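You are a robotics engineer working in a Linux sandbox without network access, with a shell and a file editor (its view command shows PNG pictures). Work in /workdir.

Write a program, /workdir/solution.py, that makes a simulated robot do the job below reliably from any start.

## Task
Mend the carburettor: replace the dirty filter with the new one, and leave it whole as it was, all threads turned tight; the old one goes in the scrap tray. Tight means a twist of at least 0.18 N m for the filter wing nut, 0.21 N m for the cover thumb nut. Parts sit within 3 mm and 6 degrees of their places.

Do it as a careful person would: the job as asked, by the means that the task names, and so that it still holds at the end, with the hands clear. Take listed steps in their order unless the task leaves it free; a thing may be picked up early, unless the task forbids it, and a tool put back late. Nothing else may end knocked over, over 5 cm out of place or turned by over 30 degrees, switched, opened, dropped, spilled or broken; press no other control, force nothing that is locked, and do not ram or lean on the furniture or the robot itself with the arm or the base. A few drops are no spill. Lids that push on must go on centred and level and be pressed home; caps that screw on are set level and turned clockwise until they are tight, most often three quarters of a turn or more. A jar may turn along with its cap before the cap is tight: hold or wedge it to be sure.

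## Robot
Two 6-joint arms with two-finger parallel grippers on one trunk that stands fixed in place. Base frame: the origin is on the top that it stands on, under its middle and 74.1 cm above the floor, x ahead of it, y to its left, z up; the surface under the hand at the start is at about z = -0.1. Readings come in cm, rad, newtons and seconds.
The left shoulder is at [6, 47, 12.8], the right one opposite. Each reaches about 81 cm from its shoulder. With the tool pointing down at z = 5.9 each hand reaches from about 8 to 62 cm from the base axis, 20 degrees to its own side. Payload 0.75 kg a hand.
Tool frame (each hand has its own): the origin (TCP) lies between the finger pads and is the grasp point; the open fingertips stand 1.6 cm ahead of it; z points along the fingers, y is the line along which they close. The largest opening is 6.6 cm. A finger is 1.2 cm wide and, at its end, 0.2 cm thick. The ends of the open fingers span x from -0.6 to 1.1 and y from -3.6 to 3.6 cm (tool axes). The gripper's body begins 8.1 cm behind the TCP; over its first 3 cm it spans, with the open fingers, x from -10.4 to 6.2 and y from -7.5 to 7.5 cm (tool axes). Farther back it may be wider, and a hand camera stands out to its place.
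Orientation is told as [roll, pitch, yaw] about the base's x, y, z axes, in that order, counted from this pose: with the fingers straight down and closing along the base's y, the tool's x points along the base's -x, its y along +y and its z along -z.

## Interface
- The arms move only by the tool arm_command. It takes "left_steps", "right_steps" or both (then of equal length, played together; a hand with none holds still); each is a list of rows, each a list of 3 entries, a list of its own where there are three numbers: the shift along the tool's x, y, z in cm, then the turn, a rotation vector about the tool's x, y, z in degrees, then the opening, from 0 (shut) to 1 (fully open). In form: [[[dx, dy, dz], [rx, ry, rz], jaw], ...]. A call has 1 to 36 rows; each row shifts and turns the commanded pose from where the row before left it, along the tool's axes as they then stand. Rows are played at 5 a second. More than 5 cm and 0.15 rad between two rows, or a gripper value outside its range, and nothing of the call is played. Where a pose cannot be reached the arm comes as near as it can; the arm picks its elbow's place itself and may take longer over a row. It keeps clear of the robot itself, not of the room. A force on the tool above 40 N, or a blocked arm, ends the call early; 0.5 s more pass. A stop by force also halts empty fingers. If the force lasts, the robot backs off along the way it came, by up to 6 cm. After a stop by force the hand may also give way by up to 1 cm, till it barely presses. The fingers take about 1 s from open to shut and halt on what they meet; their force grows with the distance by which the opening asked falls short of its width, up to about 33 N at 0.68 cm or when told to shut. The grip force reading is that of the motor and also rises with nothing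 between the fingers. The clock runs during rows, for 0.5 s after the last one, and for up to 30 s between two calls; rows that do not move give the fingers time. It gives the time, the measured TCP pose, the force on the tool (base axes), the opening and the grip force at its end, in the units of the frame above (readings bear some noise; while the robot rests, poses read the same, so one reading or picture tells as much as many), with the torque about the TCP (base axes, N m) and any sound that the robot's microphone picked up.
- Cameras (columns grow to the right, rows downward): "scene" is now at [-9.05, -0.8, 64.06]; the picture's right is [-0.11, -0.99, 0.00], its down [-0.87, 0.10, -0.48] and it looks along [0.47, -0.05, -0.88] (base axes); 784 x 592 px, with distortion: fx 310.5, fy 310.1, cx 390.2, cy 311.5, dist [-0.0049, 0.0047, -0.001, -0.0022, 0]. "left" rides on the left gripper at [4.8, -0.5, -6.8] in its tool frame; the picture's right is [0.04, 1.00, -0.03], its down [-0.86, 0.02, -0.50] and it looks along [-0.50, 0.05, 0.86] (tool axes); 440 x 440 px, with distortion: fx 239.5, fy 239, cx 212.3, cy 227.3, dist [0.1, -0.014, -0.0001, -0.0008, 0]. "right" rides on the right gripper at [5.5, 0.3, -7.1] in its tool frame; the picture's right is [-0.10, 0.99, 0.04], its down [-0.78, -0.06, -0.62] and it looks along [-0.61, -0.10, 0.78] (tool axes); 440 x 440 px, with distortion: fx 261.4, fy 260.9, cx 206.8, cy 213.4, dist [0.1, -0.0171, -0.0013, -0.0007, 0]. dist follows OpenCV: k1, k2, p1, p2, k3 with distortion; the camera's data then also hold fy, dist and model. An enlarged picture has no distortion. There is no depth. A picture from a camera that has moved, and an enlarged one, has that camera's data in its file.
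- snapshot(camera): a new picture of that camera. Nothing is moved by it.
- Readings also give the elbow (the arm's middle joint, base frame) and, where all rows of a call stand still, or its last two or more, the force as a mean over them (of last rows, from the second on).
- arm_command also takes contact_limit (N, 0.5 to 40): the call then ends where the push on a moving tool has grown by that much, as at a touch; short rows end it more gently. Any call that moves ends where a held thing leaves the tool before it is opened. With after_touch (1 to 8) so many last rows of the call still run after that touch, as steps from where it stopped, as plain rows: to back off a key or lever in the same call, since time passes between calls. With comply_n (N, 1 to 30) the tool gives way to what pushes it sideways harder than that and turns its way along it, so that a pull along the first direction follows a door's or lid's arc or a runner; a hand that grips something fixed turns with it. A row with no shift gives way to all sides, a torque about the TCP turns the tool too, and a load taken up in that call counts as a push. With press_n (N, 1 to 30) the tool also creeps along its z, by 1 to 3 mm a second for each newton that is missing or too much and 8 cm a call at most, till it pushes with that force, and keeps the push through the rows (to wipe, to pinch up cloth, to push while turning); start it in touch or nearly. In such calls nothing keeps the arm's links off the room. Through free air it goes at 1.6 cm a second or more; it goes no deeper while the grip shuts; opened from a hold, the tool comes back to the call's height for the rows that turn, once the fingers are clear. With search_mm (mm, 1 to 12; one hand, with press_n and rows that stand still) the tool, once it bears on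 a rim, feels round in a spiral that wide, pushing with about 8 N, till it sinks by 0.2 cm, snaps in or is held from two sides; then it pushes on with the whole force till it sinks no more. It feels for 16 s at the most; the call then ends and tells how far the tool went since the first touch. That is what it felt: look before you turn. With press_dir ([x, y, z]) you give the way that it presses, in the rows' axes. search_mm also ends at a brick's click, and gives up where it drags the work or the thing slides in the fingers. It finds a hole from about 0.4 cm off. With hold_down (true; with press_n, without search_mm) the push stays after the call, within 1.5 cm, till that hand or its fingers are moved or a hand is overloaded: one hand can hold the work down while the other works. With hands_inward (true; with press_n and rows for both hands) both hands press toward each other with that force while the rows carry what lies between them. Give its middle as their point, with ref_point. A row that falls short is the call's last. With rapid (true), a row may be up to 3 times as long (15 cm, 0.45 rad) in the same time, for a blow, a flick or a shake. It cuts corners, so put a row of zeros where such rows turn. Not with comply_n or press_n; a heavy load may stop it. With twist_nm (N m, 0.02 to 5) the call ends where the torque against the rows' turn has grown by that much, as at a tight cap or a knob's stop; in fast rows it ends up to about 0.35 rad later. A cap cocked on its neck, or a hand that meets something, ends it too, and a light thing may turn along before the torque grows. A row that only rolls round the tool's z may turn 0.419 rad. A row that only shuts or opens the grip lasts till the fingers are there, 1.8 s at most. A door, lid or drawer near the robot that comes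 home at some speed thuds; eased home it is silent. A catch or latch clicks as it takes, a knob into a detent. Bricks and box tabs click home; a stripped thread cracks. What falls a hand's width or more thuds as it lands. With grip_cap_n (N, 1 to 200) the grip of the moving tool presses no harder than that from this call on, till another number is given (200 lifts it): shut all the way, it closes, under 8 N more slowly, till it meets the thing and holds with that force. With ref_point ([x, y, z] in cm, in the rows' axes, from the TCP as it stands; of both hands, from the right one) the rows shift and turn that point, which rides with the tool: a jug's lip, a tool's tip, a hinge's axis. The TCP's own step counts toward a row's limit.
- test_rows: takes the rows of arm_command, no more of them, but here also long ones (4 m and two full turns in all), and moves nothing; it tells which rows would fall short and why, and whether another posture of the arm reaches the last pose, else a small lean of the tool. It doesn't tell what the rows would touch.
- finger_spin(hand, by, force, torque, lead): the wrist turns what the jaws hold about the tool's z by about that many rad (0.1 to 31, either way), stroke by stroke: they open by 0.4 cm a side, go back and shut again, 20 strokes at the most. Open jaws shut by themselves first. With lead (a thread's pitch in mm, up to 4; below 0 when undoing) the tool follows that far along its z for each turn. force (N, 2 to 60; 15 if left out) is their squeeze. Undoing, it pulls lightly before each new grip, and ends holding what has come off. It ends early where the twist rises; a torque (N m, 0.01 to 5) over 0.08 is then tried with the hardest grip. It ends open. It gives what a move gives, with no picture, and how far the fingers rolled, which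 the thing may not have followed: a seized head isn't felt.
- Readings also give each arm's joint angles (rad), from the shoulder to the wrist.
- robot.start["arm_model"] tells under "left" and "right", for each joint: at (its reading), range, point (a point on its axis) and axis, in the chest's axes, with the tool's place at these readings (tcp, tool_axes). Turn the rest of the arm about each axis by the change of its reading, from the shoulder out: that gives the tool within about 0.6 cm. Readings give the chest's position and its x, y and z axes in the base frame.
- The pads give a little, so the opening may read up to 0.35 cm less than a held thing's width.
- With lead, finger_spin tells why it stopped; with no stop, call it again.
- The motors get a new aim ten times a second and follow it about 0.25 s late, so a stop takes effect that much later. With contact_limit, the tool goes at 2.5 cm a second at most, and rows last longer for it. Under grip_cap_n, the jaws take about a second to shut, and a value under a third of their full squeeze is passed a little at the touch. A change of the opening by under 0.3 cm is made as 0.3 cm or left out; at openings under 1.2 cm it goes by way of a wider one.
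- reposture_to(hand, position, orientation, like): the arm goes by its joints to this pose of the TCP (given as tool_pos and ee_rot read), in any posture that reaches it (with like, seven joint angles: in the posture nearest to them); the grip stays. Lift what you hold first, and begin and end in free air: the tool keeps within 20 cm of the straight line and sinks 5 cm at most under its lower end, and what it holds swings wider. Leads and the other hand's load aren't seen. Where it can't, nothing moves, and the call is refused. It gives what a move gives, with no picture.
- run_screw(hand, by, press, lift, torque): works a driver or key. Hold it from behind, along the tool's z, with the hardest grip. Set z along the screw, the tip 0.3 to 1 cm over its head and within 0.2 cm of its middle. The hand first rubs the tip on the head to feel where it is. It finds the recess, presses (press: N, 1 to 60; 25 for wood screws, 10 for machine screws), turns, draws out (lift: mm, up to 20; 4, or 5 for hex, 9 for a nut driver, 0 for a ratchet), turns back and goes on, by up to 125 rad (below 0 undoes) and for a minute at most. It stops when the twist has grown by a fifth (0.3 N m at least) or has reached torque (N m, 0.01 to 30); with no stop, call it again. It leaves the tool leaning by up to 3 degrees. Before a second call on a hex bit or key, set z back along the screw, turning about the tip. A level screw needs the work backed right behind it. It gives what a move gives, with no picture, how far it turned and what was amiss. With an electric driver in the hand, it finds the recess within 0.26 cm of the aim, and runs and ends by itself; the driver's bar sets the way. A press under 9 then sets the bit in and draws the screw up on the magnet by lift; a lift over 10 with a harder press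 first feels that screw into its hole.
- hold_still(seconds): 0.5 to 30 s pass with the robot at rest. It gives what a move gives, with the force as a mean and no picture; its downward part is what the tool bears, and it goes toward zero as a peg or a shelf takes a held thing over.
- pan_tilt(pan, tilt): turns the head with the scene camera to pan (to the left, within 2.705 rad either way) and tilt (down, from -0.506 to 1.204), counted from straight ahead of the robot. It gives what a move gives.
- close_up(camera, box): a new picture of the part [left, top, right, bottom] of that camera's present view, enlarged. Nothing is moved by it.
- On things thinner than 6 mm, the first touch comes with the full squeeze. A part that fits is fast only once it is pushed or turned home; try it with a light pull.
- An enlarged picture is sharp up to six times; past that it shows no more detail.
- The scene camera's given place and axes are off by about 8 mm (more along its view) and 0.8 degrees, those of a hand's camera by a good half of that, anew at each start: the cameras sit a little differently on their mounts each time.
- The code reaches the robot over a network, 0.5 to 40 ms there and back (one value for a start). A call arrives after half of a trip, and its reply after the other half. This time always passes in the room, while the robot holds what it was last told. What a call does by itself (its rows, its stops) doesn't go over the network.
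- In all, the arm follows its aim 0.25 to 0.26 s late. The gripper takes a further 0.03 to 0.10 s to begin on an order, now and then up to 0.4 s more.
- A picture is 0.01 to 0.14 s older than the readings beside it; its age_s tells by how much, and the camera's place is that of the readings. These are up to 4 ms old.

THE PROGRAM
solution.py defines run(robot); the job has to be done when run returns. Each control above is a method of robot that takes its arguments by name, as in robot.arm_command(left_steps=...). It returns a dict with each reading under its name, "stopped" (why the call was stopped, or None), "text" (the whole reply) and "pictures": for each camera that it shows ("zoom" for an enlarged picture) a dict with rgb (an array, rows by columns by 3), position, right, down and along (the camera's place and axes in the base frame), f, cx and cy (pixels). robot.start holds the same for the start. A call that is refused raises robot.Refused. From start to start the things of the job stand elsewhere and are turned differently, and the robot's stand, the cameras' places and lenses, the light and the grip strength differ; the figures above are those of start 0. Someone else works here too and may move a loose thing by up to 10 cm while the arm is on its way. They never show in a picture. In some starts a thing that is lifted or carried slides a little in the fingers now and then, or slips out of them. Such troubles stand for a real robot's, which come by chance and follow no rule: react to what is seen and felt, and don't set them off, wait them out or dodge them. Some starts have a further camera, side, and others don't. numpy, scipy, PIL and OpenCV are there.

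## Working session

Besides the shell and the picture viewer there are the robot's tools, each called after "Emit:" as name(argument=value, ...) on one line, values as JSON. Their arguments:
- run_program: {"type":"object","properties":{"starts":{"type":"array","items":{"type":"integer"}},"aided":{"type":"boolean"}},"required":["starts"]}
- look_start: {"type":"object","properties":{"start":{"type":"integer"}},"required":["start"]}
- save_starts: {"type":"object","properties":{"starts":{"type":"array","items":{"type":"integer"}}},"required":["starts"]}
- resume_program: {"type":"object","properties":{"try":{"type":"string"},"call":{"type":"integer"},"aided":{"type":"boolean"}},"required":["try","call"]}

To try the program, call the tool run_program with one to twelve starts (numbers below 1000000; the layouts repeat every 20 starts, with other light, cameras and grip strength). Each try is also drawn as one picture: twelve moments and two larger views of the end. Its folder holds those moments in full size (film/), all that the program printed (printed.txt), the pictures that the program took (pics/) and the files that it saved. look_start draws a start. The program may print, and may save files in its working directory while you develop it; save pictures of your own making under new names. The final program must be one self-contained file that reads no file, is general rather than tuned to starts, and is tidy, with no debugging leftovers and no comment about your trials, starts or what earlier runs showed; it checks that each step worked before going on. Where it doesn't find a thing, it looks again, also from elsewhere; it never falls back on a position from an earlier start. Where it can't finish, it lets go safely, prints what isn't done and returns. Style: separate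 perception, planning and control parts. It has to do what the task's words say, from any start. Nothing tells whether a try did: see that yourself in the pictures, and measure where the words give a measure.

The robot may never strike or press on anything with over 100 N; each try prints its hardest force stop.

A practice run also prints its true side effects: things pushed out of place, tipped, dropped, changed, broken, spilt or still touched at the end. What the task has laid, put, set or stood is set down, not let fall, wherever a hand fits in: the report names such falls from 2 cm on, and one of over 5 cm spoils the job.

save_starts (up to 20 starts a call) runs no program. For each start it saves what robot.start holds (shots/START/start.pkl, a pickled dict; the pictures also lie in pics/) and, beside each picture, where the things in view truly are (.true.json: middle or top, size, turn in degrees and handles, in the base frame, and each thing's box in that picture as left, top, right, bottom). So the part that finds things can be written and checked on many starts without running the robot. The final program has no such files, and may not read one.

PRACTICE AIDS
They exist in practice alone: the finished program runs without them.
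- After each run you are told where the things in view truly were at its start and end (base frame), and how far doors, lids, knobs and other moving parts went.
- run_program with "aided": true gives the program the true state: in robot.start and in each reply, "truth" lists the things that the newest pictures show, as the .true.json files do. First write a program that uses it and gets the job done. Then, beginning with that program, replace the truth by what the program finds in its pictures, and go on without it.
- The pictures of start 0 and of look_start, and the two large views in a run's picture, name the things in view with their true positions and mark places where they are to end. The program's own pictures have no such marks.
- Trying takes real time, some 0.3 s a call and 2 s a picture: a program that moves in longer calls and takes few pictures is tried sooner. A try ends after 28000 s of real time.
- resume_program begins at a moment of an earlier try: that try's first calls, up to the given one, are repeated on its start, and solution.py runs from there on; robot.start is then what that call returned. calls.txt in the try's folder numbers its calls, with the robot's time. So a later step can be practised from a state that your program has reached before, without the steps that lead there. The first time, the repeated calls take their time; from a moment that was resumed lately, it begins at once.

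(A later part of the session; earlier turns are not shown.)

```bash
cd /workdir && wc -l src/*.py && cat src/00_head.py src/10_shapes.py src/20_perception.py
```

```text
  130 src/00_head.py
  170 src/10_shapes.py
  247 src/20_perception.py
  249 src/30_planning.py
  189 src/40_control.py
  249 src/45_skills.py
  131 src/50_job.py
 1365 total
"""Change the air filter of a mower carburettor with a two-armed robot.

The file has five parts: models (the arms' kinematics and the things' shapes),
perception (shapes fitted to pictures, calibration of the arms), planning (clear
hand poses, routes and parking places), control (one arm's moves) and the job.
Lengths are in cm, angles in rad, poses are 4 x 4 matrices in the base frame.
"""
import itertools
from dataclasses import dataclass, field, replace

import cv2
import numpy as np
from scipy.optimize import least_squares
from scipy.spatial import ConvexHull
from scipy.spatial.transform import Rotation

DEG = np.pi / 180
UP = np.array([0.0, 0.0, 1.0])


class Trouble(Exception):
    """A step did not work."""


class Dropped(Trouble):
    """The held part has left the fingers."""


# ======================================================================================
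# Models: poses and kinematics
# ======================================================================================

def pose(position=(0, 0, 0), turn=(0, 0, 0)):
    """The pose at a position, turned by a rotation vector."""
    matrix = np.eye(4)
    matrix[:3, :3] = cv2.Rodrigues(np.array(turn, float))[0]
    matrix[:3, 3] = position
    return matrix


def about_y(angle):
    return pose(turn=(0, angle, 0))


def about_z(angle):
    return pose(turn=(0, 0, angle))


def inverse(matrix):
    return np.linalg.inv(matrix)


def apply(matrix, points):
    return np.asarray(points, float) @ matrix[:3, :3].T + matrix[:3, 3]


def turn_of(matrix):
    return Rotation.from_matrix(matrix[:3, :3]).as_rotvec()


def nudged(matrix, shift=(0, 0, 0), turn=(0, 0, 0)):
    """The pose shifted, and turned about its own origin, along the base's axes."""
    result = pose(turn=turn) @ matrix
    result[:3, 3] = matrix[:3, 3] + shift
    return result


def norm(vectors):
    return np.linalg.norm(vectors, axis=-1)


def bearing(vector):
    return np.arctan2(vector[1], vector[0])


def heading(angle):
    return np.array([np.cos(angle), np.sin(angle), 0.0])


def wrap(angle, period=2 * np.pi):
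    return (angle + period / 2) % period - period / 2


def jacobian(function, x, step=1e-5):
    value = function(x)
    return np.array([(function(x + step * e) - value) / step for e in np.eye(len(x))]).T


class Kinematics:
    """One arm: nominal, as the robot reads it, and true, as calibrated."""

    UPPER_ARM, FOREARM, HAND = 30.585, 30.0, 20.0
    ELBOW_CRANK = 0.196
    LOWEST = np.array([-2.9, -1.4, 0.24, -2.8, 0.25, -2.92])
    HIGHEST = np.array([2.9, 1.36, 2.7, 2.8, 2.17, 2.92])

    def __init__(self, shoulder):
        self.shoulder = shoulder
        self.offsets = np.zeros(6)
        self.shift = np.zeros(3)
        self.camera_error = np.eye(4)

    def nominal_pose(self, q):
        elbow = pose(self.shoulder, q[0] * UP) @ about_y(q[1])
        wrist = elbow @ pose(self.UPPER_ARM * UP, (0, q[2], 0)) @ pose(self.FOREARM * UP, q[3] * UP)
        return wrist @ about_y(q[4]) @ pose(self.HAND * UP, q[5] * UP)

    def nominal_joints(self, tool):
        a, b = self.UPPER_ARM, self.FOREARM
        wrist = tool[:3, 3] - self.HAND * tool[:3, 2] - self.shoulder
        span = np.clip(norm(wrist), 1.0, a + b - 1e-3)
        pitch = np.arccos(wrist[2] / norm(wrist)) - np.arccos((a * a + span ** 2 - b * b) / (2 * a * span))
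        bend = np.arccos((span ** 2 - a * a - b * b) / (2 * a * b))
        m = (about_z(bearing(wrist)) @ about_y(pitch + bend)).T @ tool
        return np.array([bearing(wrist), pitch, bend, np.arctan2(m[1, 2], m[0, 2]),
                         np.arccos(np.clip(m[2, 2], -1, 1)), np.arctan2(m[2, 1], -m[2, 0])])

    def true_pose(self, q):
        return pose(self.shift) @ self.nominal_pose(q + self.offsets)

    def true_joints(self, tool):
        return self.nominal_joints(pose(-self.shift) @ tool) - self.offsets

    def reaches(self, tool):
        q = self.true_joints(tool)
        return bool(np.all(q > self.LOWEST) and np.all(q < self.HIGHEST))

    def true_camera(self, q, given):
        """Where the hand's camera truly is when the robot gives its pose as `given`."""
        return self.true_pose(q) @ self.camera_error @ inverse(self.nominal_pose(q)) @ given


# ======================================================================================
# Models: shapes of the things
# ======================================================================================

def lathe(*profile, sides=40):
    """Corners of a body of revolution from (radius, height) pairs."""
    angles = np.arange(sides) * 2 * np.pi / sides
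    return np.array([(r * np.cos(a), r * np.sin(a), z) for r, z in profile for a in angles])


def cylinder(radius, bottom, top, sides=40):
    return lathe((radius, bottom), (radius, top), sides=sides)


def slab(outline, thickness):
    """Corners of an outline in the x-z plane, thickened along y."""
    return np.array([(x, side * thickness / 2, z) for x, z in outline for side in (-1, 1)])


def rectangle(length, width, height):
    return np.array([(x * length / 2, y * width / 2, height) for x, y in ((1, 1), (-1, 1), (-1, -1), (1, -1))])


class Solid:
    """A convex body, with a colour if it has a dependable one."""

    def __init__(self, corners, colour=None):
        hull = ConvexHull(corners)
        self.corners, self.colour = corners, colour
        self.planes = np.unique(hull.equations.round(6), axis=0)
        self.edges = []
        for face, neighbours in enumerate(hull.neighbors):
            for opposite, other in enumerate(neighbours):
                a, b = hull.equations[[face, other], :3]
                if face < other and a @ b < 1 - 1e-6:
                    start, end = corners[np.delete(hull.simplices[face], opposite)]
                    self.edges.append((start, end, a, b, a @ b < 0.75, 1.0))

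    def entry(self, eye, rays):
        """At what multiple of each ray it enters the body; infinite if it misses."""
        along = rays @ self.planes[:, :3].T + 1e-12
        crossing = -(self.planes[:, :3] @ eye + self.planes[:, 3] + 0.02) / along
        enter = np.where(along < 0, crossing, 0).max(axis=1)
        leave = np.where(along > 0, crossing, np.inf).min(axis=1)
        return np.where(enter < leave, enter, np.inf)


def mark(loop, facing=1, weight=3.0):
    """Edges of a closed line, such as a hole's rim, on an upper or a lower face."""
    return [(a, b, facing * UP, facing * UP, True, weight) for a, b in zip(loop, np.roll(loop, 1, axis=0))]


class Shape:
    """A thing made of solids; its origin is the middle of its foot.

    `period` is the turn about its axis after which it looks the same, 0 if it is round.
    """

    def __init__(self, solids, marks=(), period=0.0):
        self.solids, self.period = solids, period
        edges = [edge for solid in solids for edge in solid.edges] + list(marks)
        self.starts, self.ends, self.faces_a, self.faces_b, self.sharp, self.weights = map(np.array, zip(*edges))
        self.corners = np.vstack([solid.corners for solid in solids])
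        low, high = self.corners.min(axis=0), self.corners.max(axis=0)
        self.middle, self.size, self.height = (low + high) / 2, (high - low).max(), high[2]

    def entries(self, eye, points):
        return np.array([solid.entry(eye, points - eye) for solid in self.solids])

    def hides(self, eye, points):
        return self.entries(eye, points).min(axis=0) < 1

    def outline(self, eye, count):
        """Points and directions of the edges that are seen from the eye."""
        front_a = np.sum((eye - self.starts) * self.faces_a, axis=1) > 0
        front_b = np.sum((eye - self.starts) * self.faces_b, axis=1) > 0
        drawn = (front_a != front_b) | (self.sharp & front_a)
        starts, spans = self.starts[drawn], (self.ends - self.starts)[drawn]
        lengths = self.weights[drawn] * norm(np.cross(starts - eye, spans)) / norm(starts - eye) ** 2
        spread = np.interp((np.arange(count) + 0.5) / count * lengths.sum(),
                           np.r_[0, np.cumsum(lengths)], np.arange(len(lengths) + 1))
        index = spread.astype(int)
        points = starts[index] + (spread - index)[:, None] * spans[index]
        seen = ~self.hides(eye, points)
        return points[seen], spans[index][seen]

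    def patches(self, eye):
        """For each colour, surface points of that colour that are seen from the eye."""
        patches = {}
        for index, solid in enumerate(self.solids):
            if solid.colour:
                picks = solid.corners[np.arange(24) * 37 % len(solid.corners)]
                middle = solid.corners.mean(axis=0)
                inside = middle + np.linspace(0.3, 0.85, 24)[:, None] * (picks - middle)
                entries = self.entries(eye, inside)
                first = entries.argmin(axis=0) == index
                if first.sum() >= 3:
                    patches[solid.colour] = eye + (inside - eye)[first] * entries[index, first, None]
        return patches


SEAT_HEIGHT, FILTER_HEIGHT, COVER_HEIGHT, STUD_HEIGHT = 8.8, 5.8, 9.2, 18.7


def thumb_nut_solid(foot=0.0):
    return Solid(lathe((1.4, 0), (1.6, 0.2), (1.6, 1.45), (1.47, 1.6), sides=10) + foot * UP, "dark")


def brass_ring(height, facing=1):
    return mark(lathe((0.525, height)), facing) + mark(lathe((0.325, height)), facing, 1.5)


def cover_solids(foot=0.0):
    return [Solid(lathe((4.3, 0), (4.3, 6.6), (4.2, 7.0), (3.9, 7.3), (2.0, 7.6)) + foot * UP, "red"),
            Solid(lathe((2.0, 7.6), (2.0, 9.1), (1.9, COVER_HEIGHT)) + foot * UP)]


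def filter_shape(colour):
    return Shape([Solid(cylinder(2.8, 0, 0.5)), Solid(cylinder(2.66, 0.4, 5.4), colour),
                  Solid(cylinder(2.8, 5.3, FILTER_HEIGHT))], mark(lathe((0.43, FILTER_HEIGHT)), weight=5.0))


def wing_nut_shape():
    wing = slab([(0.6, 0.1), (0.9, 0.1), (1.7, 0.7), (1.9, 1.25), (1.8, 1.6), (1.4, 1.7), (1.0, 1.5), (0.6, 0.9)], 0.32)
    return Shape([Solid(cylinder(0.8, 0, 0.8)), Solid(wing), Solid(wing * (-1, 1, 1))],
                 mark(lathe((0.425, 0.8))) + mark(lathe((0.425, 0)), -1), period=np.pi)


def fingers_shape(gap):
    """The two fingers in the tool's frame, a little oversized, as they hide things from the camera."""
    sections = ((1.85, -0.8, 0.8, 0.5), (-3.0, -2.1, 2.2, 2.4), (-6.0, -2.9, 3.6, 2.8))
    finger = np.array([(x, gap / 2 + y, z) for z, left, right, thick in sections
                       for x in (left, right) for y in (-0.15, thick)])
    return Shape([Solid(finger), Solid(finger * (1, -1, 1))])


DISH = Solid(cylinder(4.75, 8.4, 9.4))
CARBURETTOR = Shape([DISH, *cover_solids(SEAT_HEIGHT), thumb_nut_solid(18.05)], brass_ring(19.65), period=36 * DEG)
BARE_STUD = Shape([DISH, Solid(cylinder(0.34, SEAT_HEIGHT, STUD_HEIGHT, sides=12))])
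LEAFLET = Shape([Solid(slab([(0, 0.3), (15, 26.3), (0.1, 0.3)], 42))], period=2 * np.pi)


@dataclass(frozen=True)
class Part:
    """A loose thing and how it is held."""
    name: str
    shape: Shape
    seat: float = 0.0          # height of its foot over the table when it is fitted
    grip_height: float = 0.0   # height of the finger pads over its foot
    grip_width: float = 0.0
    grip_force: float = 0.0
    pitch: float = 0.0         # of its thread, if it is a nut
    flats: float = 0.0         # the hand's yaw against a nut's at which the pads lie on two flats

    @property
    def lean(self):
        """How far it may lean on the stud."""
        return 5 * DEG if self.pitch else 0.0


THUMB_NUT = Part("thumb nut", Shape([thumb_nut_solid()], brass_ring(1.6) + brass_ring(0, -1), period=36 * DEG),
                 SEAT_HEIGHT + COVER_HEIGHT, 1.0, 2.95, 30, 0.1)
WING_NUT = Part("wing nut", wing_nut_shape(), SEAT_HEIGHT + FILTER_HEIGHT, 0.8, 1.42, 30, 0.125, 22.5 * DEG)
COVER = Part("cover", Shape(cover_solids(), mark(lathe((0.37, COVER_HEIGHT)), weight=5.0)), SEAT_HEIGHT, 8.65, 3.9, 28)
DIRTY_FILTER = Part("dirty filter", filter_shape("dark"), SEAT_HEIGHT, 4.6, 5.5, 18)
NEW_FILTER = Part("new filter", filter_shape("yellow"), SEAT_HEIGHT, 4.6, 5.5, 18)
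TRAY = Part("scrap tray", Shape([Solid(np.vstack([rectangle(13, 11, 0), rectangle(13, 11, 3.2)]), "blue")],
                                mark(rectangle(12, 10, 3.2), weight=0.5), period=np.pi))


# ======================================================================================
# Perception: shapes fitted to pictures
# ======================================================================================

HUES = {"red": (0, 24), "yellow": (42, 17), "blue": (215, 28)}
SURE = 0.4   # the least score of a sighting that is believed
STANDING = (2.0, 2.0, 0.1, 0.2 * DEG, 0.2 * DEG, 20 * DEG)
ROUGHLY_STANDING = (2.0, 2.0, 1.0, 4 * DEG, 4 * DEG, 20 * DEG)
ON_STUD = (0.05, 0.05, 0.5, 0.2 * DEG, 0.2 * DEG, 20 * DEG)
IN_HAND = (0.5, 0.5, 0.2, 2 * DEG, 2 * DEG, 20 * DEG)


def given_pose(data):
    """The pose that the robot gives for a picture's camera."""
    axes = np.array([data["right"], data["down"], data["along"]]).T
    return pose(data["position"], Rotation.from_matrix(axes).as_rotvec())


class Picture:
    """An undistorted picture with its camera's pose and what stands in front of the lens."""

    def __init__(self, data, camera, blockers=(), joints=None):
        self.rgb = data["rgb"].astype(np.float32)
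        self.focal, self.centre = data["f"], np.array([data["cx"], data["cy"]])
        self.given, self.camera, self.eye = given_pose(data), camera, camera[:3, 3]
        self.blockers, self.joints = blockers, joints
        self.maps = {}

    def project(self, points, camera=None):
        camera = self.camera if camera is None else camera
        local = (points - camera[:3, 3]) @ camera[:3, :3]
        return local[..., :2] / np.maximum(local[..., 2:], 0.1) * self.focal + self.centre

    def pixels_per_cm(self, point):
        return self.focal / max((point - self.eye) @ self.camera[:3, 2], 1.0)

    def shows(self, points):
        pixels = self.project(points)
        shown = np.all((pixels > 2) & (pixels < np.array(self.rgb.shape[1::-1]) - 3), axis=1)
        for shape, place in self.blockers:
            shown &= ~shape.hides(apply(inverse(place), self.eye), apply(inverse(place), points))
        return shown

    def edge_map(self, blur):
        """Twice the edges' angle at each pixel as a complex number; its size nears 1 at a clear edge."""
        blur = 1.3 ** round(np.log(max(blur, 0.7)) / np.log(1.3))
        if blur not in self.maps:
            dy, dx = np.gradient(cv2.GaussianBlur(self.rgb, (0, 0), blur) * blur, axis=(0, 1))
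            doubled = np.sum((dx + 1j * dy) ** 2, axis=2)
            self.maps[blur] = np.pad(doubled / (np.abs(doubled) + 40), 1).astype(np.complex64)
        return self.maps[blur]

    def colour_map(self, colour):
        if colour not in self.maps:
            smooth = cv2.GaussianBlur(self.rgb, (0, 0), 1.0)
            hue, saturation, value = cv2.split(cv2.cvtColor(smooth, cv2.COLOR_RGB2HSV))
            if colour == "dark":
                found = value < 0.6 * np.percentile(value, 85)
            else:
                middle, spread = HUES[colour]
                found = (np.abs(wrap(hue - middle, 360)) < spread) & (saturation > 0.38) & (value > 25)
            self.maps[colour] = np.pad(found, 1)
        return self.maps[colour]

    def sample(self, padded_map, points):
        pixels = np.clip(self.project(points) + 1.5, 0, np.array(padded_map.shape[::-1]) - 1).astype(np.int32)
        return padded_map[pixels[..., 1], pixels[..., 0]]

    def outline(self, shape, place, count):
        """The shape's edge points that show here, their normals in the picture, and their share of all."""
        points, spans = shape.outline(apply(inverse(place), self.eye), count)
        shown = self.shows(apply(place, points))
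        points, spans = points[shown], spans[shown]
        along = self.project(apply(place, points + 0.01 * spans)) - self.project(apply(place, points))
        return points, along[:, ::-1] * (1, -1) / (norm(along)[:, None] + 1e-12), shown.mean()


@dataclass
class Sighting:
    """Where a shape was seen, how well it fits, and the edge points that say so."""
    place: np.ndarray
    score: float
    picture: Picture
    points: np.ndarray
    normals: np.ndarray
    pixels: np.ndarray

    def misfit(self, place, camera=None):
        return np.sum((self.picture.project(apply(place, self.points), camera) - self.pixels) * self.normals, axis=1)


def likeness(picture, shape, place, shifts, blur_cm, count):
    """How well the shape's edges and colours match the picture at each shift from the place, up to 1."""
    points, normals, share = picture.outline(shape, place, count)
    if share < 0.25 or len(points) < 8:
        return np.zeros(len(shifts))
    edges = picture.edge_map(blur_cm * picture.pixels_per_cm(apply(place, shape.middle)))
    expected = (normals[:, 0] - 1j * normals[:, 1]) ** 2
    score = (picture.sample(edges, apply(place, points) + shifts[:, None]) @ expected).real / len(points)
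    for colour, patch in shape.patches(apply(inverse(place), picture.eye)).items():
        patch = apply(place, patch)
        patch = patch[picture.shows(patch)]
        if len(patch) >= 3:
            coloured = picture.sample(picture.colour_map(colour), patch + shifts[:, None]).mean(axis=1)
            score *= np.minimum(0.3 + coloured, 1)
    return score * min(0.5 + share, 1)


def match_edges(picture, shape, place, reach):
    """Pair the shape's edge points with the picture's best edge within `reach` pixels across them."""
    points, normals, _ = picture.outline(shape, place, 260)
    pixels = picture.project(apply(place, points))
    if len(points) == 0:
        return points, normals, pixels
    across = np.arange(-reach - 2, reach + 2.1, 0.5)
    along = np.arange(-2, 3)[:, None, None] * normals[:, ::-1] * (1, -1)
    grid = ((pixels + along)[:, :, None] + across[:, None] * normals[:, None]).astype(np.float32)
    profiles = np.mean([cv2.remap(picture.rgb, g, None, cv2.INTER_LINEAR, borderMode=cv2.BORDER_REPLICATE)
                        for g in grid], axis=0)
    slopes = norm(profiles[:, 4:] - profiles[:, :-4])
    before, here, after, across = slopes[:, :-2], slopes[:, 1:-1], slopes[:, 2:], across[3:-3]
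    merit = (here >= before) & (here > after)
    best = np.arange(len(points)), (merit * here / (here + 25) * np.exp(-(across / reach) ** 2)).argmax(axis=1)
    clear = merit[best] & (here[best] > 5)
    fraction = (after - before)[best] / (4 * (2 * here - before - after)[best] + 1e-6)
    pixels = pixels + (across[best[1]] + fraction)[:, None] * normals
    return points[clear], normals[clear], pixels[clear]


def refine(picture, shape, guess, freedom, slack):
    """Fit the shape's pose to the edges near the guess; `freedom` is how far each coordinate may go."""
    pivot = pose(shape.middle)
    scale = picture.pixels_per_cm(apply(guess, shape.middle))

    def placed(x):
        return nudged(guess @ pivot, *np.split(x * freedom, 2)) @ inverse(pivot)

    x = np.zeros(6)
    for reach in np.maximum(slack * scale * np.array([1.0, 0.7, 0.45, 0.25, 0.15]), 2.5):
        sighting = Sighting(guess, 0.0, picture, *match_edges(picture, shape, placed(x), reach))
        if len(sighting.points) < 15:
            return sighting
        slope = jacobian(lambda v: sighting.misfit(placed(v)), x)
        for _ in range(5):
            misfit = sighting.misfit(placed(x))
            weighted = slope.T / (1 + (misfit / (0.25 * reach)) ** 2) / reach ** 2
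            x = x - np.linalg.solve(weighted @ slope + np.eye(6), weighted @ misfit + x)
    score = likeness(picture, shape, placed(x), np.zeros((1, 3)), slack / 8, 200)[0]
    return replace(sighting, place=placed(x), score=score)


def spins(shape, place, step):
    """The place turned about the vertical in all the ways that look different."""
    upright = abs(place[2, 2]) > 0.99
    period = shape.period if upright else 2 * np.pi
    count = int(np.ceil(period * shape.size / 3 / step)) or 1
    return [nudged(place, turn=period * i / count * UP) for i in range(count)]


def locate(picture, shape, guess, radius, freedom=STANDING, step=None, heights=(0.0,), turned=True, allowed=None,
           least=SURE):
    """The best sighting of the shape within `radius` of the guess, or None.

    `allowed` may tell for an array of foot positions which of them are possible.
    """
    step = step or min(shape.size, 16) / 24
    tile = min(radius, 0.12 * norm(guess[:3, 3] - picture.eye))
    ticks = np.arange(-np.ceil(tile / step), np.ceil(tile / step) + 1) * step
    shifts = np.array(list(itertools.product(ticks, ticks, heights)))
    ticks = np.arange(-round(radius / tile / 2 - 1e-6), round(radius / tile / 2 - 1e-6) + 1) * 2 * tile
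    candidates = []
    for x, y in itertools.product(ticks, ticks):
        centre = nudged(guess, (x, y, 0))
        usable = shifts[norm(shifts[:, :2] + (x, y)) <= radius + step]
        if allowed:
            usable = usable[allowed(centre[:3, 3] + usable)]
        for place in (spins(shape, centre, step) if turned else [centre]) if len(usable) else ():
            scores = likeness(picture, shape, place, usable, 0.5 * step, 90)
            candidates.append((scores.max(), nudged(place, usable[scores.argmax()])))
    candidates.sort(key=lambda candidate: -candidate[0])
    sightings = [refine(picture, shape, place, np.array(freedom), 1.5 * step)
                 for score, place in candidates[:5] if score > max(0.1, 0.75 * candidates[0][0])]
    return max((s for s in sightings if s.score > least), key=lambda s: s.score, default=None)


class Camera:
    """Takes enlarged pictures of chosen spots."""

    def __init__(self, robot, name, data):
        self.robot, self.name = robot, name
        self.focal, self.centre = data["f"], np.array([data["cx"], data["cy"]])
        self.size = np.array(data["rgb"].shape[1::-1])

    def close_up(self, camera, point, radius):
        local = apply(inverse(camera), point)
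        depth = max(local[2], 1.0)
        half = np.clip(self.focal * radius * norm(local) / depth ** 2 / self.size[1], 1 / 12, 1 / 2) * self.size
        middle = np.clip(local[:2] / depth * self.focal + self.centre, half, self.size - half)
        box = [int(round(v)) for v in (*(middle - half), *(middle + half))]
        return self.robot.close_up(camera=self.name, box=box)["pictures"]["zoom"]


class SceneCamera(Camera):
    """The camera on the mast; `shift` brings what it sees into line with the arms."""

    def __init__(self, robot):
        super().__init__(robot, "scene", robot.start["pictures"]["scene"])
        self.given, self.shift = given_pose(robot.start["pictures"]["scene"]), np.zeros(3)

    def turn(self, pan, tilt):
        """Turn the head and take a picture of all that it sees."""
        self.robot.pan_tilt(pan=pan, tilt=tilt)
        return self.look(np.zeros(3), np.inf)

    def look(self, point, radius, blockers=()):
        data = self.close_up(pose(self.shift) @ self.given, point, radius)
        self.given = given_pose(data)
        return Picture(data, pose(self.shift) @ self.given, blockers)


def calibrate(kinematics, mount, sightings):
    """Fit an arm's joint offsets and its camera's seat to sightings of one fixed, upright thing.

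    Returns the thing's place and each sighting's median misfit in pixels.
    """
    spread = np.r_[np.array([1, 1, 4, 4, 3]) * DEG, [0.4] * 3, [0.6 * DEG] * 3, [3.0] * 3]
    first = sightings[0].place[:3, 3]
    yaws = [bearing(sighting.place[:, 0]) for sighting in sightings]

    def misfits(x):
        offsets, seat, lean, moved = np.split(x * spread, [5, 8, 11])
        kinematics.offsets = np.r_[0, offsets]
        kinematics.camera_error = mount @ pose(seat, lean) @ inverse(mount)
        return [s.misfit(pose(first + moved, yaw * UP), kinematics.true_camera(s.picture.joints, s.picture.given))
                for s, yaw in zip(sightings, yaws)]

    def residuals(x, softness):
        misfit = np.concatenate(misfits(x))
        return np.r_[0.5 * misfit / (1 + (misfit / softness) ** 2) ** 0.4, x]

    x = np.zeros(len(spread))
    for softness in (50.0, 1.0):
        x = least_squares(residuals, x, args=(softness,), max_nfev=20).x
    errors = [np.median(np.abs(misfit)) for misfit in misfits(x)]
    return pose(first + (x * spread)[11:], yaws[-1] * UP), errors
```

```bash
cd /workdir && cat src/30_planning.py src/40_control.py
```

```text
# ======================================================================================
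# Planning: clear hand poses, routes and parking places
# ======================================================================================

OPEN = 6.6            # the fingers' widest gap
PADS = 0.9            # how far ahead of the TCP the middle of a grip lies
TIGHT = 0.36          # N m: the twist that the nuts get, well over the least that is asked
ROLLS = np.arange(-160, 161, 20) * DEG
TILTS = np.arange(0, 41, 10) * DEG

MAST = [Solid(cylinder(4.7, -1, 10, sides=12)),
        Solid(np.vstack([lathe((2.4, 8), sides=12), lathe((2.4, 55), sides=12) + (-14, 0, 0)]))]
ARM_BASE = Solid(cylinder(9.0, -14, 4, sides=12))
EASEL = Solid(slab([(-0.5, 0), (14.5, 27), (20, 27), (20, 0)], 43))
BODY = [Solid(cylinder(9.0, 0, 1.2, sides=12)), Solid(cylinder(6.0, 0, 9.4, sides=12))]
STUD = Solid(cylinder(1.5, 0, STUD_HEIGHT, sides=12))


def hand_pose(position, yaw, tilt=0.0):
    """A pose with the fingers closing level; they point down, and by `tilt` along the yaw."""
    return pose(position, yaw * UP) @ about_y(np.pi - tilt)


def yaw_and_tilt(tool):
    yaw = bearing(tool[:, 1]) - np.pi / 2
    return yaw, np.arctan2(tool[:3, 2] @ heading(yaw), -tool[2, 2])


def grip_pose(part, foot, yaw, tilt=0.0):
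    """The hand's pose for holding an upright part that stands at `foot`."""
    return hand_pose(foot + part.grip_height * UP, yaw, tilt) @ pose(-PADS * UP)


def grip_yaws(part, place):
    """The hand's yaws at which it can hold a nut by its flats."""
    return bearing(place[:, 0]) + part.flats + np.arange(0, 2 * np.pi - 1e-6, part.shape.period)


def put_pose(hold, foot, yaw):
    """The hand's pose, at this yaw, in which a part with this hold stands upright at `foot`."""
    return pose(foot, (yaw - yaw_and_tilt(inverse(hold))[0]) * UP) @ inverse(hold)


def hover_pose(grip):
    """From here the hand looks at a part before it closes in."""
    return nudged(grip @ pose(-3 * UP), 2 * UP)


def hand_spheres(gap):
    """Spheres (x, y, z, radius) that fill the gripper, in the tool's frame."""
    sections = ((1.3, -0.35, 0.35, 0.3), (0, -0.6, 0.6, 0.45), (-2, -1.0, 1.0, 0.8), (-4, -1.3, 1.4, 1.1),
                (-6.3, -1.6, 2.1, 1.3))
    fingers = [(x, side * (gap / 2 + r), z, r) for z, left, right, r in sections
               for x in (left, right) for side in (-1, 1)]
    rail = [(x, y, -9.7, 1.8) for x in (-1, 1) for y in (-6, -3, 0, 3, 6)]
    cameras = [(5.3, 0, -7.2, 1.5), (3.2, 0, -8.5, 1.2), (-8, 0, -12.6, 3.2), (-4.5, 0, -12.5, 2.4)]
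    return np.array(fingers + rail + cameras + [(0, 0, z, 4.0) for z in (-13.5, -17, -20.5)])


def bulk(shape):
    """Corners of a coarse prism round a part."""
    return cylinder(norm(shape.corners[:, :2]).max() * 1.03, 0, shape.height, sides=12)


@dataclass
class World:
    """What is known of the bench. A thing that is held or lost has no place."""
    shoulders: list
    carburettor: np.ndarray = None
    leaflet: np.ndarray = None
    fitted: list = field(default_factory=list)
    places: dict = field(default_factory=dict)

    @property
    def axis(self):
        """Where the stud's axis meets the table."""
        return self.carburettor[:3, 3]

    def seat(self, part):
        return pose(self.axis + part.seat * UP)

    def before_leaflet(self, points):
        local = apply(inverse(self.leaflet), points)
        return (local[:, 0] < -1) | (np.abs(local[:, 1]) > 25)

    def obstacles(self, ignore=()):
        """(solid, place) pairs of everything but the ignored things; the stud stands for all that is on it."""
        found = [(solid, np.eye(4)) for solid in MAST] + [(ARM_BASE, pose(s)) for s in self.shoulders]
        if self.carburettor is not None:
            found += [(EASEL, self.leaflet)] + [(solid, self.carburettor) for solid in BODY]
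            if STUD not in ignore:
                found += [(STUD, self.carburettor)] + [(BULKS[part], self.seat(part)) for part in self.fitted]
        return found + [(BULKS[part], place) for part, place in self.places.items() if part not in ignore]

    def blockers(self, sought):
        """(shape, place) pairs of what may hide the sought thing."""
        places = {**self.places, **{part: self.seat(part) for part in self.fitted}}
        others = [(part.shape, place) for part, place in places.items() if part not in (sought, TRAY)]
        return others + [(BARE_STUD, self.carburettor)]


BULKS = {part: Solid(bulk(part.shape)) for part in (THUMB_NUT, COVER, WING_NUT, DIRTY_FILTER, NEW_FILTER)}
BULKS[TRAY] = TRAY.shape.solids[0]


@dataclass
class Site:
    """Where a part is taken from or put: its foot, how far it must be lifted there, and what it meets."""
    foot: np.ndarray
    lift: float = 3.0
    on: object = None


def stud_site(world, part):
    return Site(world.axis + part.seat * UP, STUD_HEIGHT + 1.2 - part.seat, STUD)


def tray_site(world):
    return Site(apply(world.places[TRAY], 0.4 * UP), 5.0, TRAY)


class Planner:
    """Plans for one arm among fixed obstacles; `load` are points of what it holds, in the tool's frame."""

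    def __init__(self, kinematics, obstacles, gap=OPEN, load=()):
        self.kinematics = kinematics
        self.planes = np.vstack([solid.planes @ inverse(place) for solid, place in obstacles])
        self.firsts = np.cumsum([0] + [len(solid.planes) for solid, _ in obstacles[:-1]])
        self.spheres = np.vstack([hand_spheres(gap)] + [(*point, 0.0) for point in load])

    def distances(self, points):
        heights = points @ self.planes[:, :3].T + self.planes[:, 3]
        return np.maximum.reduceat(heights, self.firsts, axis=1).min(axis=1)

    def clearance(self, tool):
        q = self.kinematics.true_joints(tool)
        forearm = heading(q[0]) * np.sin(q[1] + q[2]) + UP * np.cos(q[1] + q[2])
        arm = apply(tool, -Kinematics.HAND * UP) - np.outer((6, 12, 18), forearm)
        distances = self.distances(np.vstack([apply(tool, self.spheres[:, :3]), arm]))
        return (distances - np.r_[self.spheres[:, 3], 4, 4, 3]).min()

    def outward(self, point):
        return bearing(point - self.kinematics.shoulder)

    def within_reach(self, tool, most_lean):
        """The pose, leant outward about the TCP no more than it takes to reach it; None if that fails."""
        sideways = heading(self.outward(tool[:3, 3]) - np.pi / 2)
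        leant = (nudged(tool, turn=lean * sideways) for lean in np.arange(0, most_lean + 1e-6, DEG))
        return next(filter(self.kinematics.reaches, leant), None)

    def room(self, tools, most_lean=0.0):
        """The least clearance of these poses; minus infinity if one is out of reach."""
        least = np.inf
        for tool in tools:
            tool = self.within_reach(tool, most_lean)
            if tool is None:
                return -np.inf
            least = min(least, self.clearance(tool))
        return least

    def route(self, start, goal):
        """Poses along a clear way: up, round the shoulder (drawn in if need be), and down."""
        shoulder = self.kinematics.shoulder * (1, 1, 0)

        def polar(tool):
            yaw, tilt = yaw_and_tilt(tool)
            out = self.outward(tool[:3, 3])
            return np.array([norm(tool[:2, 3] - shoulder[:2]), out, tool[2, 3], wrap(yaw - out), tilt])

        def follow(corners, margin):
            path = []
            for a, b in zip(corners, corners[1:]):
                change = b - a
                steps = max(norm(change[:3] * (1, max(a[0], b[0]), 1)) / 1.8, np.abs(change[3:]).max() / 0.11)
                for radius, out, height, roll, tilt in np.linspace(a, b, int(np.ceil(steps)) + 1)[1:]:
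                    tool = hand_pose(shoulder + radius * heading(out) + height * UP, out + roll, tilt)
                    path.append(self.within_reach(tool, 25 * DEG))
                    if path[-1] is None or self.clearance(path[-1]) < margin:
                        return None
            return path

        first, last = polar(start), polar(goal)
        tightest = min(self.clearance(start), self.clearance(goal)) - 0.4
        ways = itertools.product((2.5, 1.2), (None, 36, 27), (0, 3, 6, 10, 15, 20, 25))
        for margin, drawn_in, rise in ways:
            tops = [np.r_[end[:2], max(first[2], last[2]) + rise, end[3:]] for end in (first, last)]
            inner = [np.r_[min(top[0], drawn_in), top[1:]] for top in tops] if drawn_in else []
            path = follow([first, tops[0], *inner, tops[1], last], min(margin, tightest))
            if path is not None:
                return path
        raise Trouble("no clear way for the arm")

    def best_yaw(self, part, site, tilt, yaws=None):
        """The hand's yaw with the most room for taking or putting the part there, or None."""
        out = self.outward(site.foot)
        best, best_merit = None, -np.inf
        for yaw in out + ROLLS if yaws is None else yaws:
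            grip = grip_pose(part, site.foot, yaw, tilt)
            room = self.room([nudged(grip, site.lift * UP), hover_pose(grip), grip], part.lean)
            merit = min(room, 3.5) - 0.4 * abs(wrap(yaw - out))
            if room > 0.7 and merit > best_merit:
                best, best_merit = yaw, merit
        return best

    def stroke(self, part, site):
        """The widest span of yaws through which the hand can turn a nut there."""
        yaws = self.outward(site.foot) + ROLLS
        clear = [self.room([grip_pose(part, site.foot, yaw)], part.lean) > 1.2 for yaw in yaws]
        runs = [[yaw for yaw, _ in run] for ok, run in itertools.groupby(zip(yaws, clear), lambda pair: pair[1]) if ok]
        longest = max(runs, key=len, default=[0.0])
        if longest[-1] - longest[0] < np.pi - 1e-6:
            raise Trouble(f"no room to turn the {part.name}")
        return longest[0], longest[-1]

    def viewpoints(self, mount, point, count):
        """Hand poses, as unlike each other as can be, from which its camera sees the point."""
        tools = []
        spots = ((0, -1, 13), (0, -3, 17), (-5, -3, 16), (5, -3, 16), (0, 2, 24))
        for roll, tilt, spot in itertools.product(ROLLS[1::2], np.arange(-30, 46, 15) * DEG, spots):
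            tool = hand_pose((0, 0, 0), self.outward(point) + roll, tilt)
            tool[:3, 3] = point - apply(tool @ mount, spot)
            if self.room([tool]) > 4.0 and abs(wrap(yaw_and_tilt(tool)[0] - self.outward(tool[:3, 3]))) < ROLLS[-1]:
                tools.append(tool)
        if not tools:
            return []
        joints = np.array([self.kinematics.true_joints(tool) for tool in tools]) * (3, 2, 1, 2, 2, 0.8)
        chosen = [norm(joints - np.median(joints, axis=0)).argmin()]
        while len(chosen) < min(count, len(tools)):
            chosen.append(norm(joints[:, None] - joints[chosen]).min(axis=1).argmax())
        return [tools[index] for index in chosen]


def free_spots(world, part, planner, near):
    """Bare places on the table between the arms with room round them, the nearest first."""
    spots = np.array(list(itertools.product(np.arange(6, 41, 2.0), np.arange(-36, 37, 2.0), [world.axis[2]])))
    room = planner.distances(spots + 0.5 * UP) - part.shape.size / 2
    from_shoulders = norm(spots[:, None, :2] - np.array(world.shoulders)[:, :2]).min(axis=1)
    cost = norm(spots[:, :2] - near[:2]) + 3 * np.maximum(7.5 - room, 0)
    usable = (room > 3.5) & (from_shoulders > 23)
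    return [Site(spot) for spot in spots[usable][cost[usable].argsort()]]


def carry_tilt(world, kinematics, part, sites, tilts=TILTS):
    """The least tilt of the hand with which the arm can serve all the sites, or None."""
    planners = [Planner(kinematics, world.obstacles((part, site.on))) for site in sites]
    return next((tilt for tilt in tilts if all(planner.best_yaw(part, site, tilt) is not None
                                               for planner, site in zip(planners, sites))), None)


# ======================================================================================
# Control: the moves of one arm
# ======================================================================================

class Arm:
    """Drives one arm by its joints, leading each by its sag and its friction."""

    SLIDING_LEAD = np.array([5.0, 10.5, 8.5, 1.5, 1.5, 5.0]) * 1e-3
    NUDGING_LEAD = np.array([4.5, 8.5, 6.0, 0.0, 0.0, 3.5]) * 1e-3
    CLOSE_ENOUGH = np.array([5.0, 8.0, np.inf, np.inf, np.inf, 30.0]) * 1e-3
    TOUCH = 8.0   # N read when the hand bears on something

    def __init__(self, robot, name):
        self.robot, self.name = robot, name
        start = robot.start
        self.kinematics = Kinematics(np.add(start["arm_model"][name]["point"][1], start["chest position"]).round(1))
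        self.read(start)
        self.camera = Camera(robot, name, start["pictures"][name])
        self.mount = inverse(self.kinematics.nominal_pose(self.joints)) @ given_pose(start["pictures"][name])
        self.guess_aim()
        self.jaw = 1.0
        self.part, self.hold = None, None   # the held part and its pose in the tool's frame

    # ---- readings

    def read(self, reply):
        def reading(key):
            return np.array(reply[f"{self.name}_{key}"], float)

        side, crank = (-1 if self.name == "left" else 1), Kinematics.ELBOW_CRANK
        angles = reading("joint angles")[[0, 1, 3, 4, 5, 6]] * (side, 1, 1, side, 1, side) + (0, crank, -crank, 0, 0, 0)
        tool = pose(reading("tool_pos"), Rotation.from_euler("xyz", reading("ee_rot")).as_rotvec()) @ about_y(np.pi)

        def disagreement(q):
            difference = inverse(tool) @ self.kinematics.nominal_pose(q)
            return np.r_[q - angles, difference[:3, 3] / 25, turn_of(difference)]

        self.joints = angles - np.linalg.lstsq(jacobian(disagreement, angles), disagreement(angles), rcond=None)[0]
        self.force, self.twist, self.gap = reading("ft_force"), reading("moment")[2], float(reading("finger_gap"))

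    @property
    def tool(self):
        return self.kinematics.true_pose(self.joints)

    @property
    def height(self):
        return self.tool[2, 3]

    def look(self, point, radius, blockers=()):
        data = self.camera.close_up(self.tool @ self.kinematics.camera_error @ self.mount, point, radius)
        camera = self.kinematics.true_camera(self.joints, given_pose(data))
        return Picture(data, camera, [(fingers_shape(self.gap), self.tool), *blockers], self.joints)

    # ---- aims

    @staticmethod
    def sag(q):
        upper, fore = np.sin(q[1]), np.sin(q[1] + q[2])
        return np.array([0, -13 * upper - 10 * fore, -12.3 * fore, 0, 0, 0]) * 1e-3

    @property
    def lead(self):
        return self.aim - self.sag(self.joints) - self.joints

    def guess_aim(self):
        """After a stop the robot holds the arm where it is, with an aim that is only roughly known."""
        self.aim, self.aim_known = self.joints + self.sag(self.joints), False
        self.commanded = self.kinematics.nominal_pose(self.aim)

    def play(self, aims, expected=None, **options):
        """Send aims for the joints as rows. True if they were stopped for the expected reason."""
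        for first in range(0, len(aims), 36):
            rows = []
            for aim in aims[first:first + 36]:
                step = inverse(self.commanded) @ self.kinematics.nominal_pose(aim)
                shift, turn = step[:3, 3].round(2), (turn_of(step) / DEG).round(2)   # as the robot rounds them
                rows.append([shift.tolist(), turn.tolist(), self.jaw])
                self.aim, self.commanded = aim, self.commanded @ pose(shift, turn * DEG)
            reply = self.robot.arm_command(**{f"{self.name}_steps": rows}, **options)
            self.read(reply)
            stop = reply["stopped"]
            if stop:
                self.guess_aim()
            if self.part and (self.gap < 0.15 or "left the tool" in (stop or "")):
                part, self.part = self.part, None
                raise Dropped(f"the {part.name} slipped from the fingers")
            if stop and (expected is None or expected not in stop):
                raise Trouble(stop)
            if stop:
                return True
        return False

    def anchor(self):
        """In free air, give the robot an absolute aim, so that the relative rows count from a known one."""
        aim = np.clip(self.aim, Kinematics.LOWEST, Kinematics.HIGHEST)
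        target = self.kinematics.nominal_pose(aim) @ about_y(np.pi)
        self.read(self.robot.reposture_to(hand=self.name, position=target[:3, 3].tolist(),
                                          orientation=Rotation.from_matrix(target[:3, :3]).as_euler("xyz").tolist()))
        self.aim, self.aim_known, self.commanded = aim, True, self.kinematics.nominal_pose(aim)

    def relax(self):
        self.play([self.joints + self.sag(self.joints)])

    # ---- moves

    def follow(self, path):
        lead, last, aims = self.lead, self.joints, []
        for tool in path:
            goal = self.kinematics.true_joints(tool)
            step = inverse(self.kinematics.true_pose(last)) @ tool
            for q in np.linspace(last, goal, 2 + int(max(norm(step[:3, 3]) / 2.5, norm(turn_of(step)) / 0.1)))[1:]:
                lead = np.clip(lead + 4 * (q - last), -self.SLIDING_LEAD, self.SLIDING_LEAD)
                aims.append(q + self.sag(q) + lead)
                last = q
        self.play(aims)

    def glide(self, goal, step=0.7):
        start = self.tool
        change = inverse(start) @ goal
        shares = np.linspace(0, 1, 2 + int(norm(change[:3, 3]) / step))[1:]
        self.follow([start @ pose(change[:3, 3] * share, turn_of(change) * share) for share in shares])

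    def settle(self, goal, across=0.1, upward=0.2, point=(0, 0, PADS)):
        """Nudge the joints until this point of the tool is where the goal has it.

        With `upward` None only the wrist is used, so that a downward push is kept.
        """
        target, joints = apply(goal, point), self.kinematics.true_joints(goal)
        for attempt in range(16):
            error = target - apply(self.tool, point)
            lenience = 1 + 0.06 * attempt
            if norm(error[:2]) < across * lenience and (upward is None or abs(error[2]) < upward * lenience):
                return
            slope = jacobian(lambda q: apply(self.kinematics.true_pose(q), point), self.joints)
            change, lead = np.zeros(6), self.lead
            if upward is not None:
                change = np.where(np.abs(joints - self.joints) > self.CLOSE_ENOUGH, joints - self.joints, 0)
                rise = (error - slope @ change)[2]
                change[2] = rise / slope[2, 2] if abs(rise) > upward else 0
                lead[:3] *= np.where(change[:3] == 0, 0.7, 1)
            wrist = np.linalg.lstsq(slope[:2, 3:5], (error - slope @ change)[:2], rcond=None)[0]
            change[3:5] = np.where(np.abs(wrist) * Kinematics.HAND > 0.6 * across, np.clip(wrist, -0.03, 0.03), 0)
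            way = np.sign(change)
            lead = np.where(way == 0, lead, way * np.maximum(way * lead - 0.4 * np.abs(change), self.NUDGING_LEAD))
            self.play([self.joints + self.sag(self.joints) + change + np.clip(lead, -0.03, 0.03)])
            if norm(self.force) > 22:
                return

    def lower(self, goal, across=np.inf, point=(0, 0, PADS)):
        """Step straight down toward the goal. True if the hand comes to bear on something."""
        height = self.height
        while height > goal[2, 3]:
            height -= 0.2
            self.glide(nudged(goal, (height - goal[2, 3]) * UP))
            self.settle(goal, across, None, point)
            if self.force[2] > self.TOUCH and self.height - height > 0.15:
                return True
        return False

    def roll(self, angle, step=20 * DEG, **options):
        """Turn the hand about its own axis, clockwise from above. True if a twist stopped it."""
        turns = np.linspace(0, angle, 1 + int(np.ceil(abs(angle) / step)))[1:]
        return self.play([self.aim + (0, 0, 0, 0, 0, turn) for turn in turns], "torque", **options)

    def tug(self):
        """Pull lightly upward. True if the held part comes along."""
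        height = self.height
        self.glide(nudged(self.tool, 0.7 * UP))
        if self.height > height + 0.35:
            return True
        self.relax()
        return False

    def feel_in(self):
        """Let the robot feel round under a light push until the held part sinks."""
        self.play([self.aim] * 5, "", press_n=6, search_mm=5)
        self.guess_aim()

    # ---- fingers

    def open(self, gap=OPEN):
        self.part, self.jaw = None, min(gap / OPEN, 1.0)
        self.play([self.aim])

    def shut(self, force):
        self.jaw = 0.0
        self.play([self.aim], grip_cap_n=force)
```

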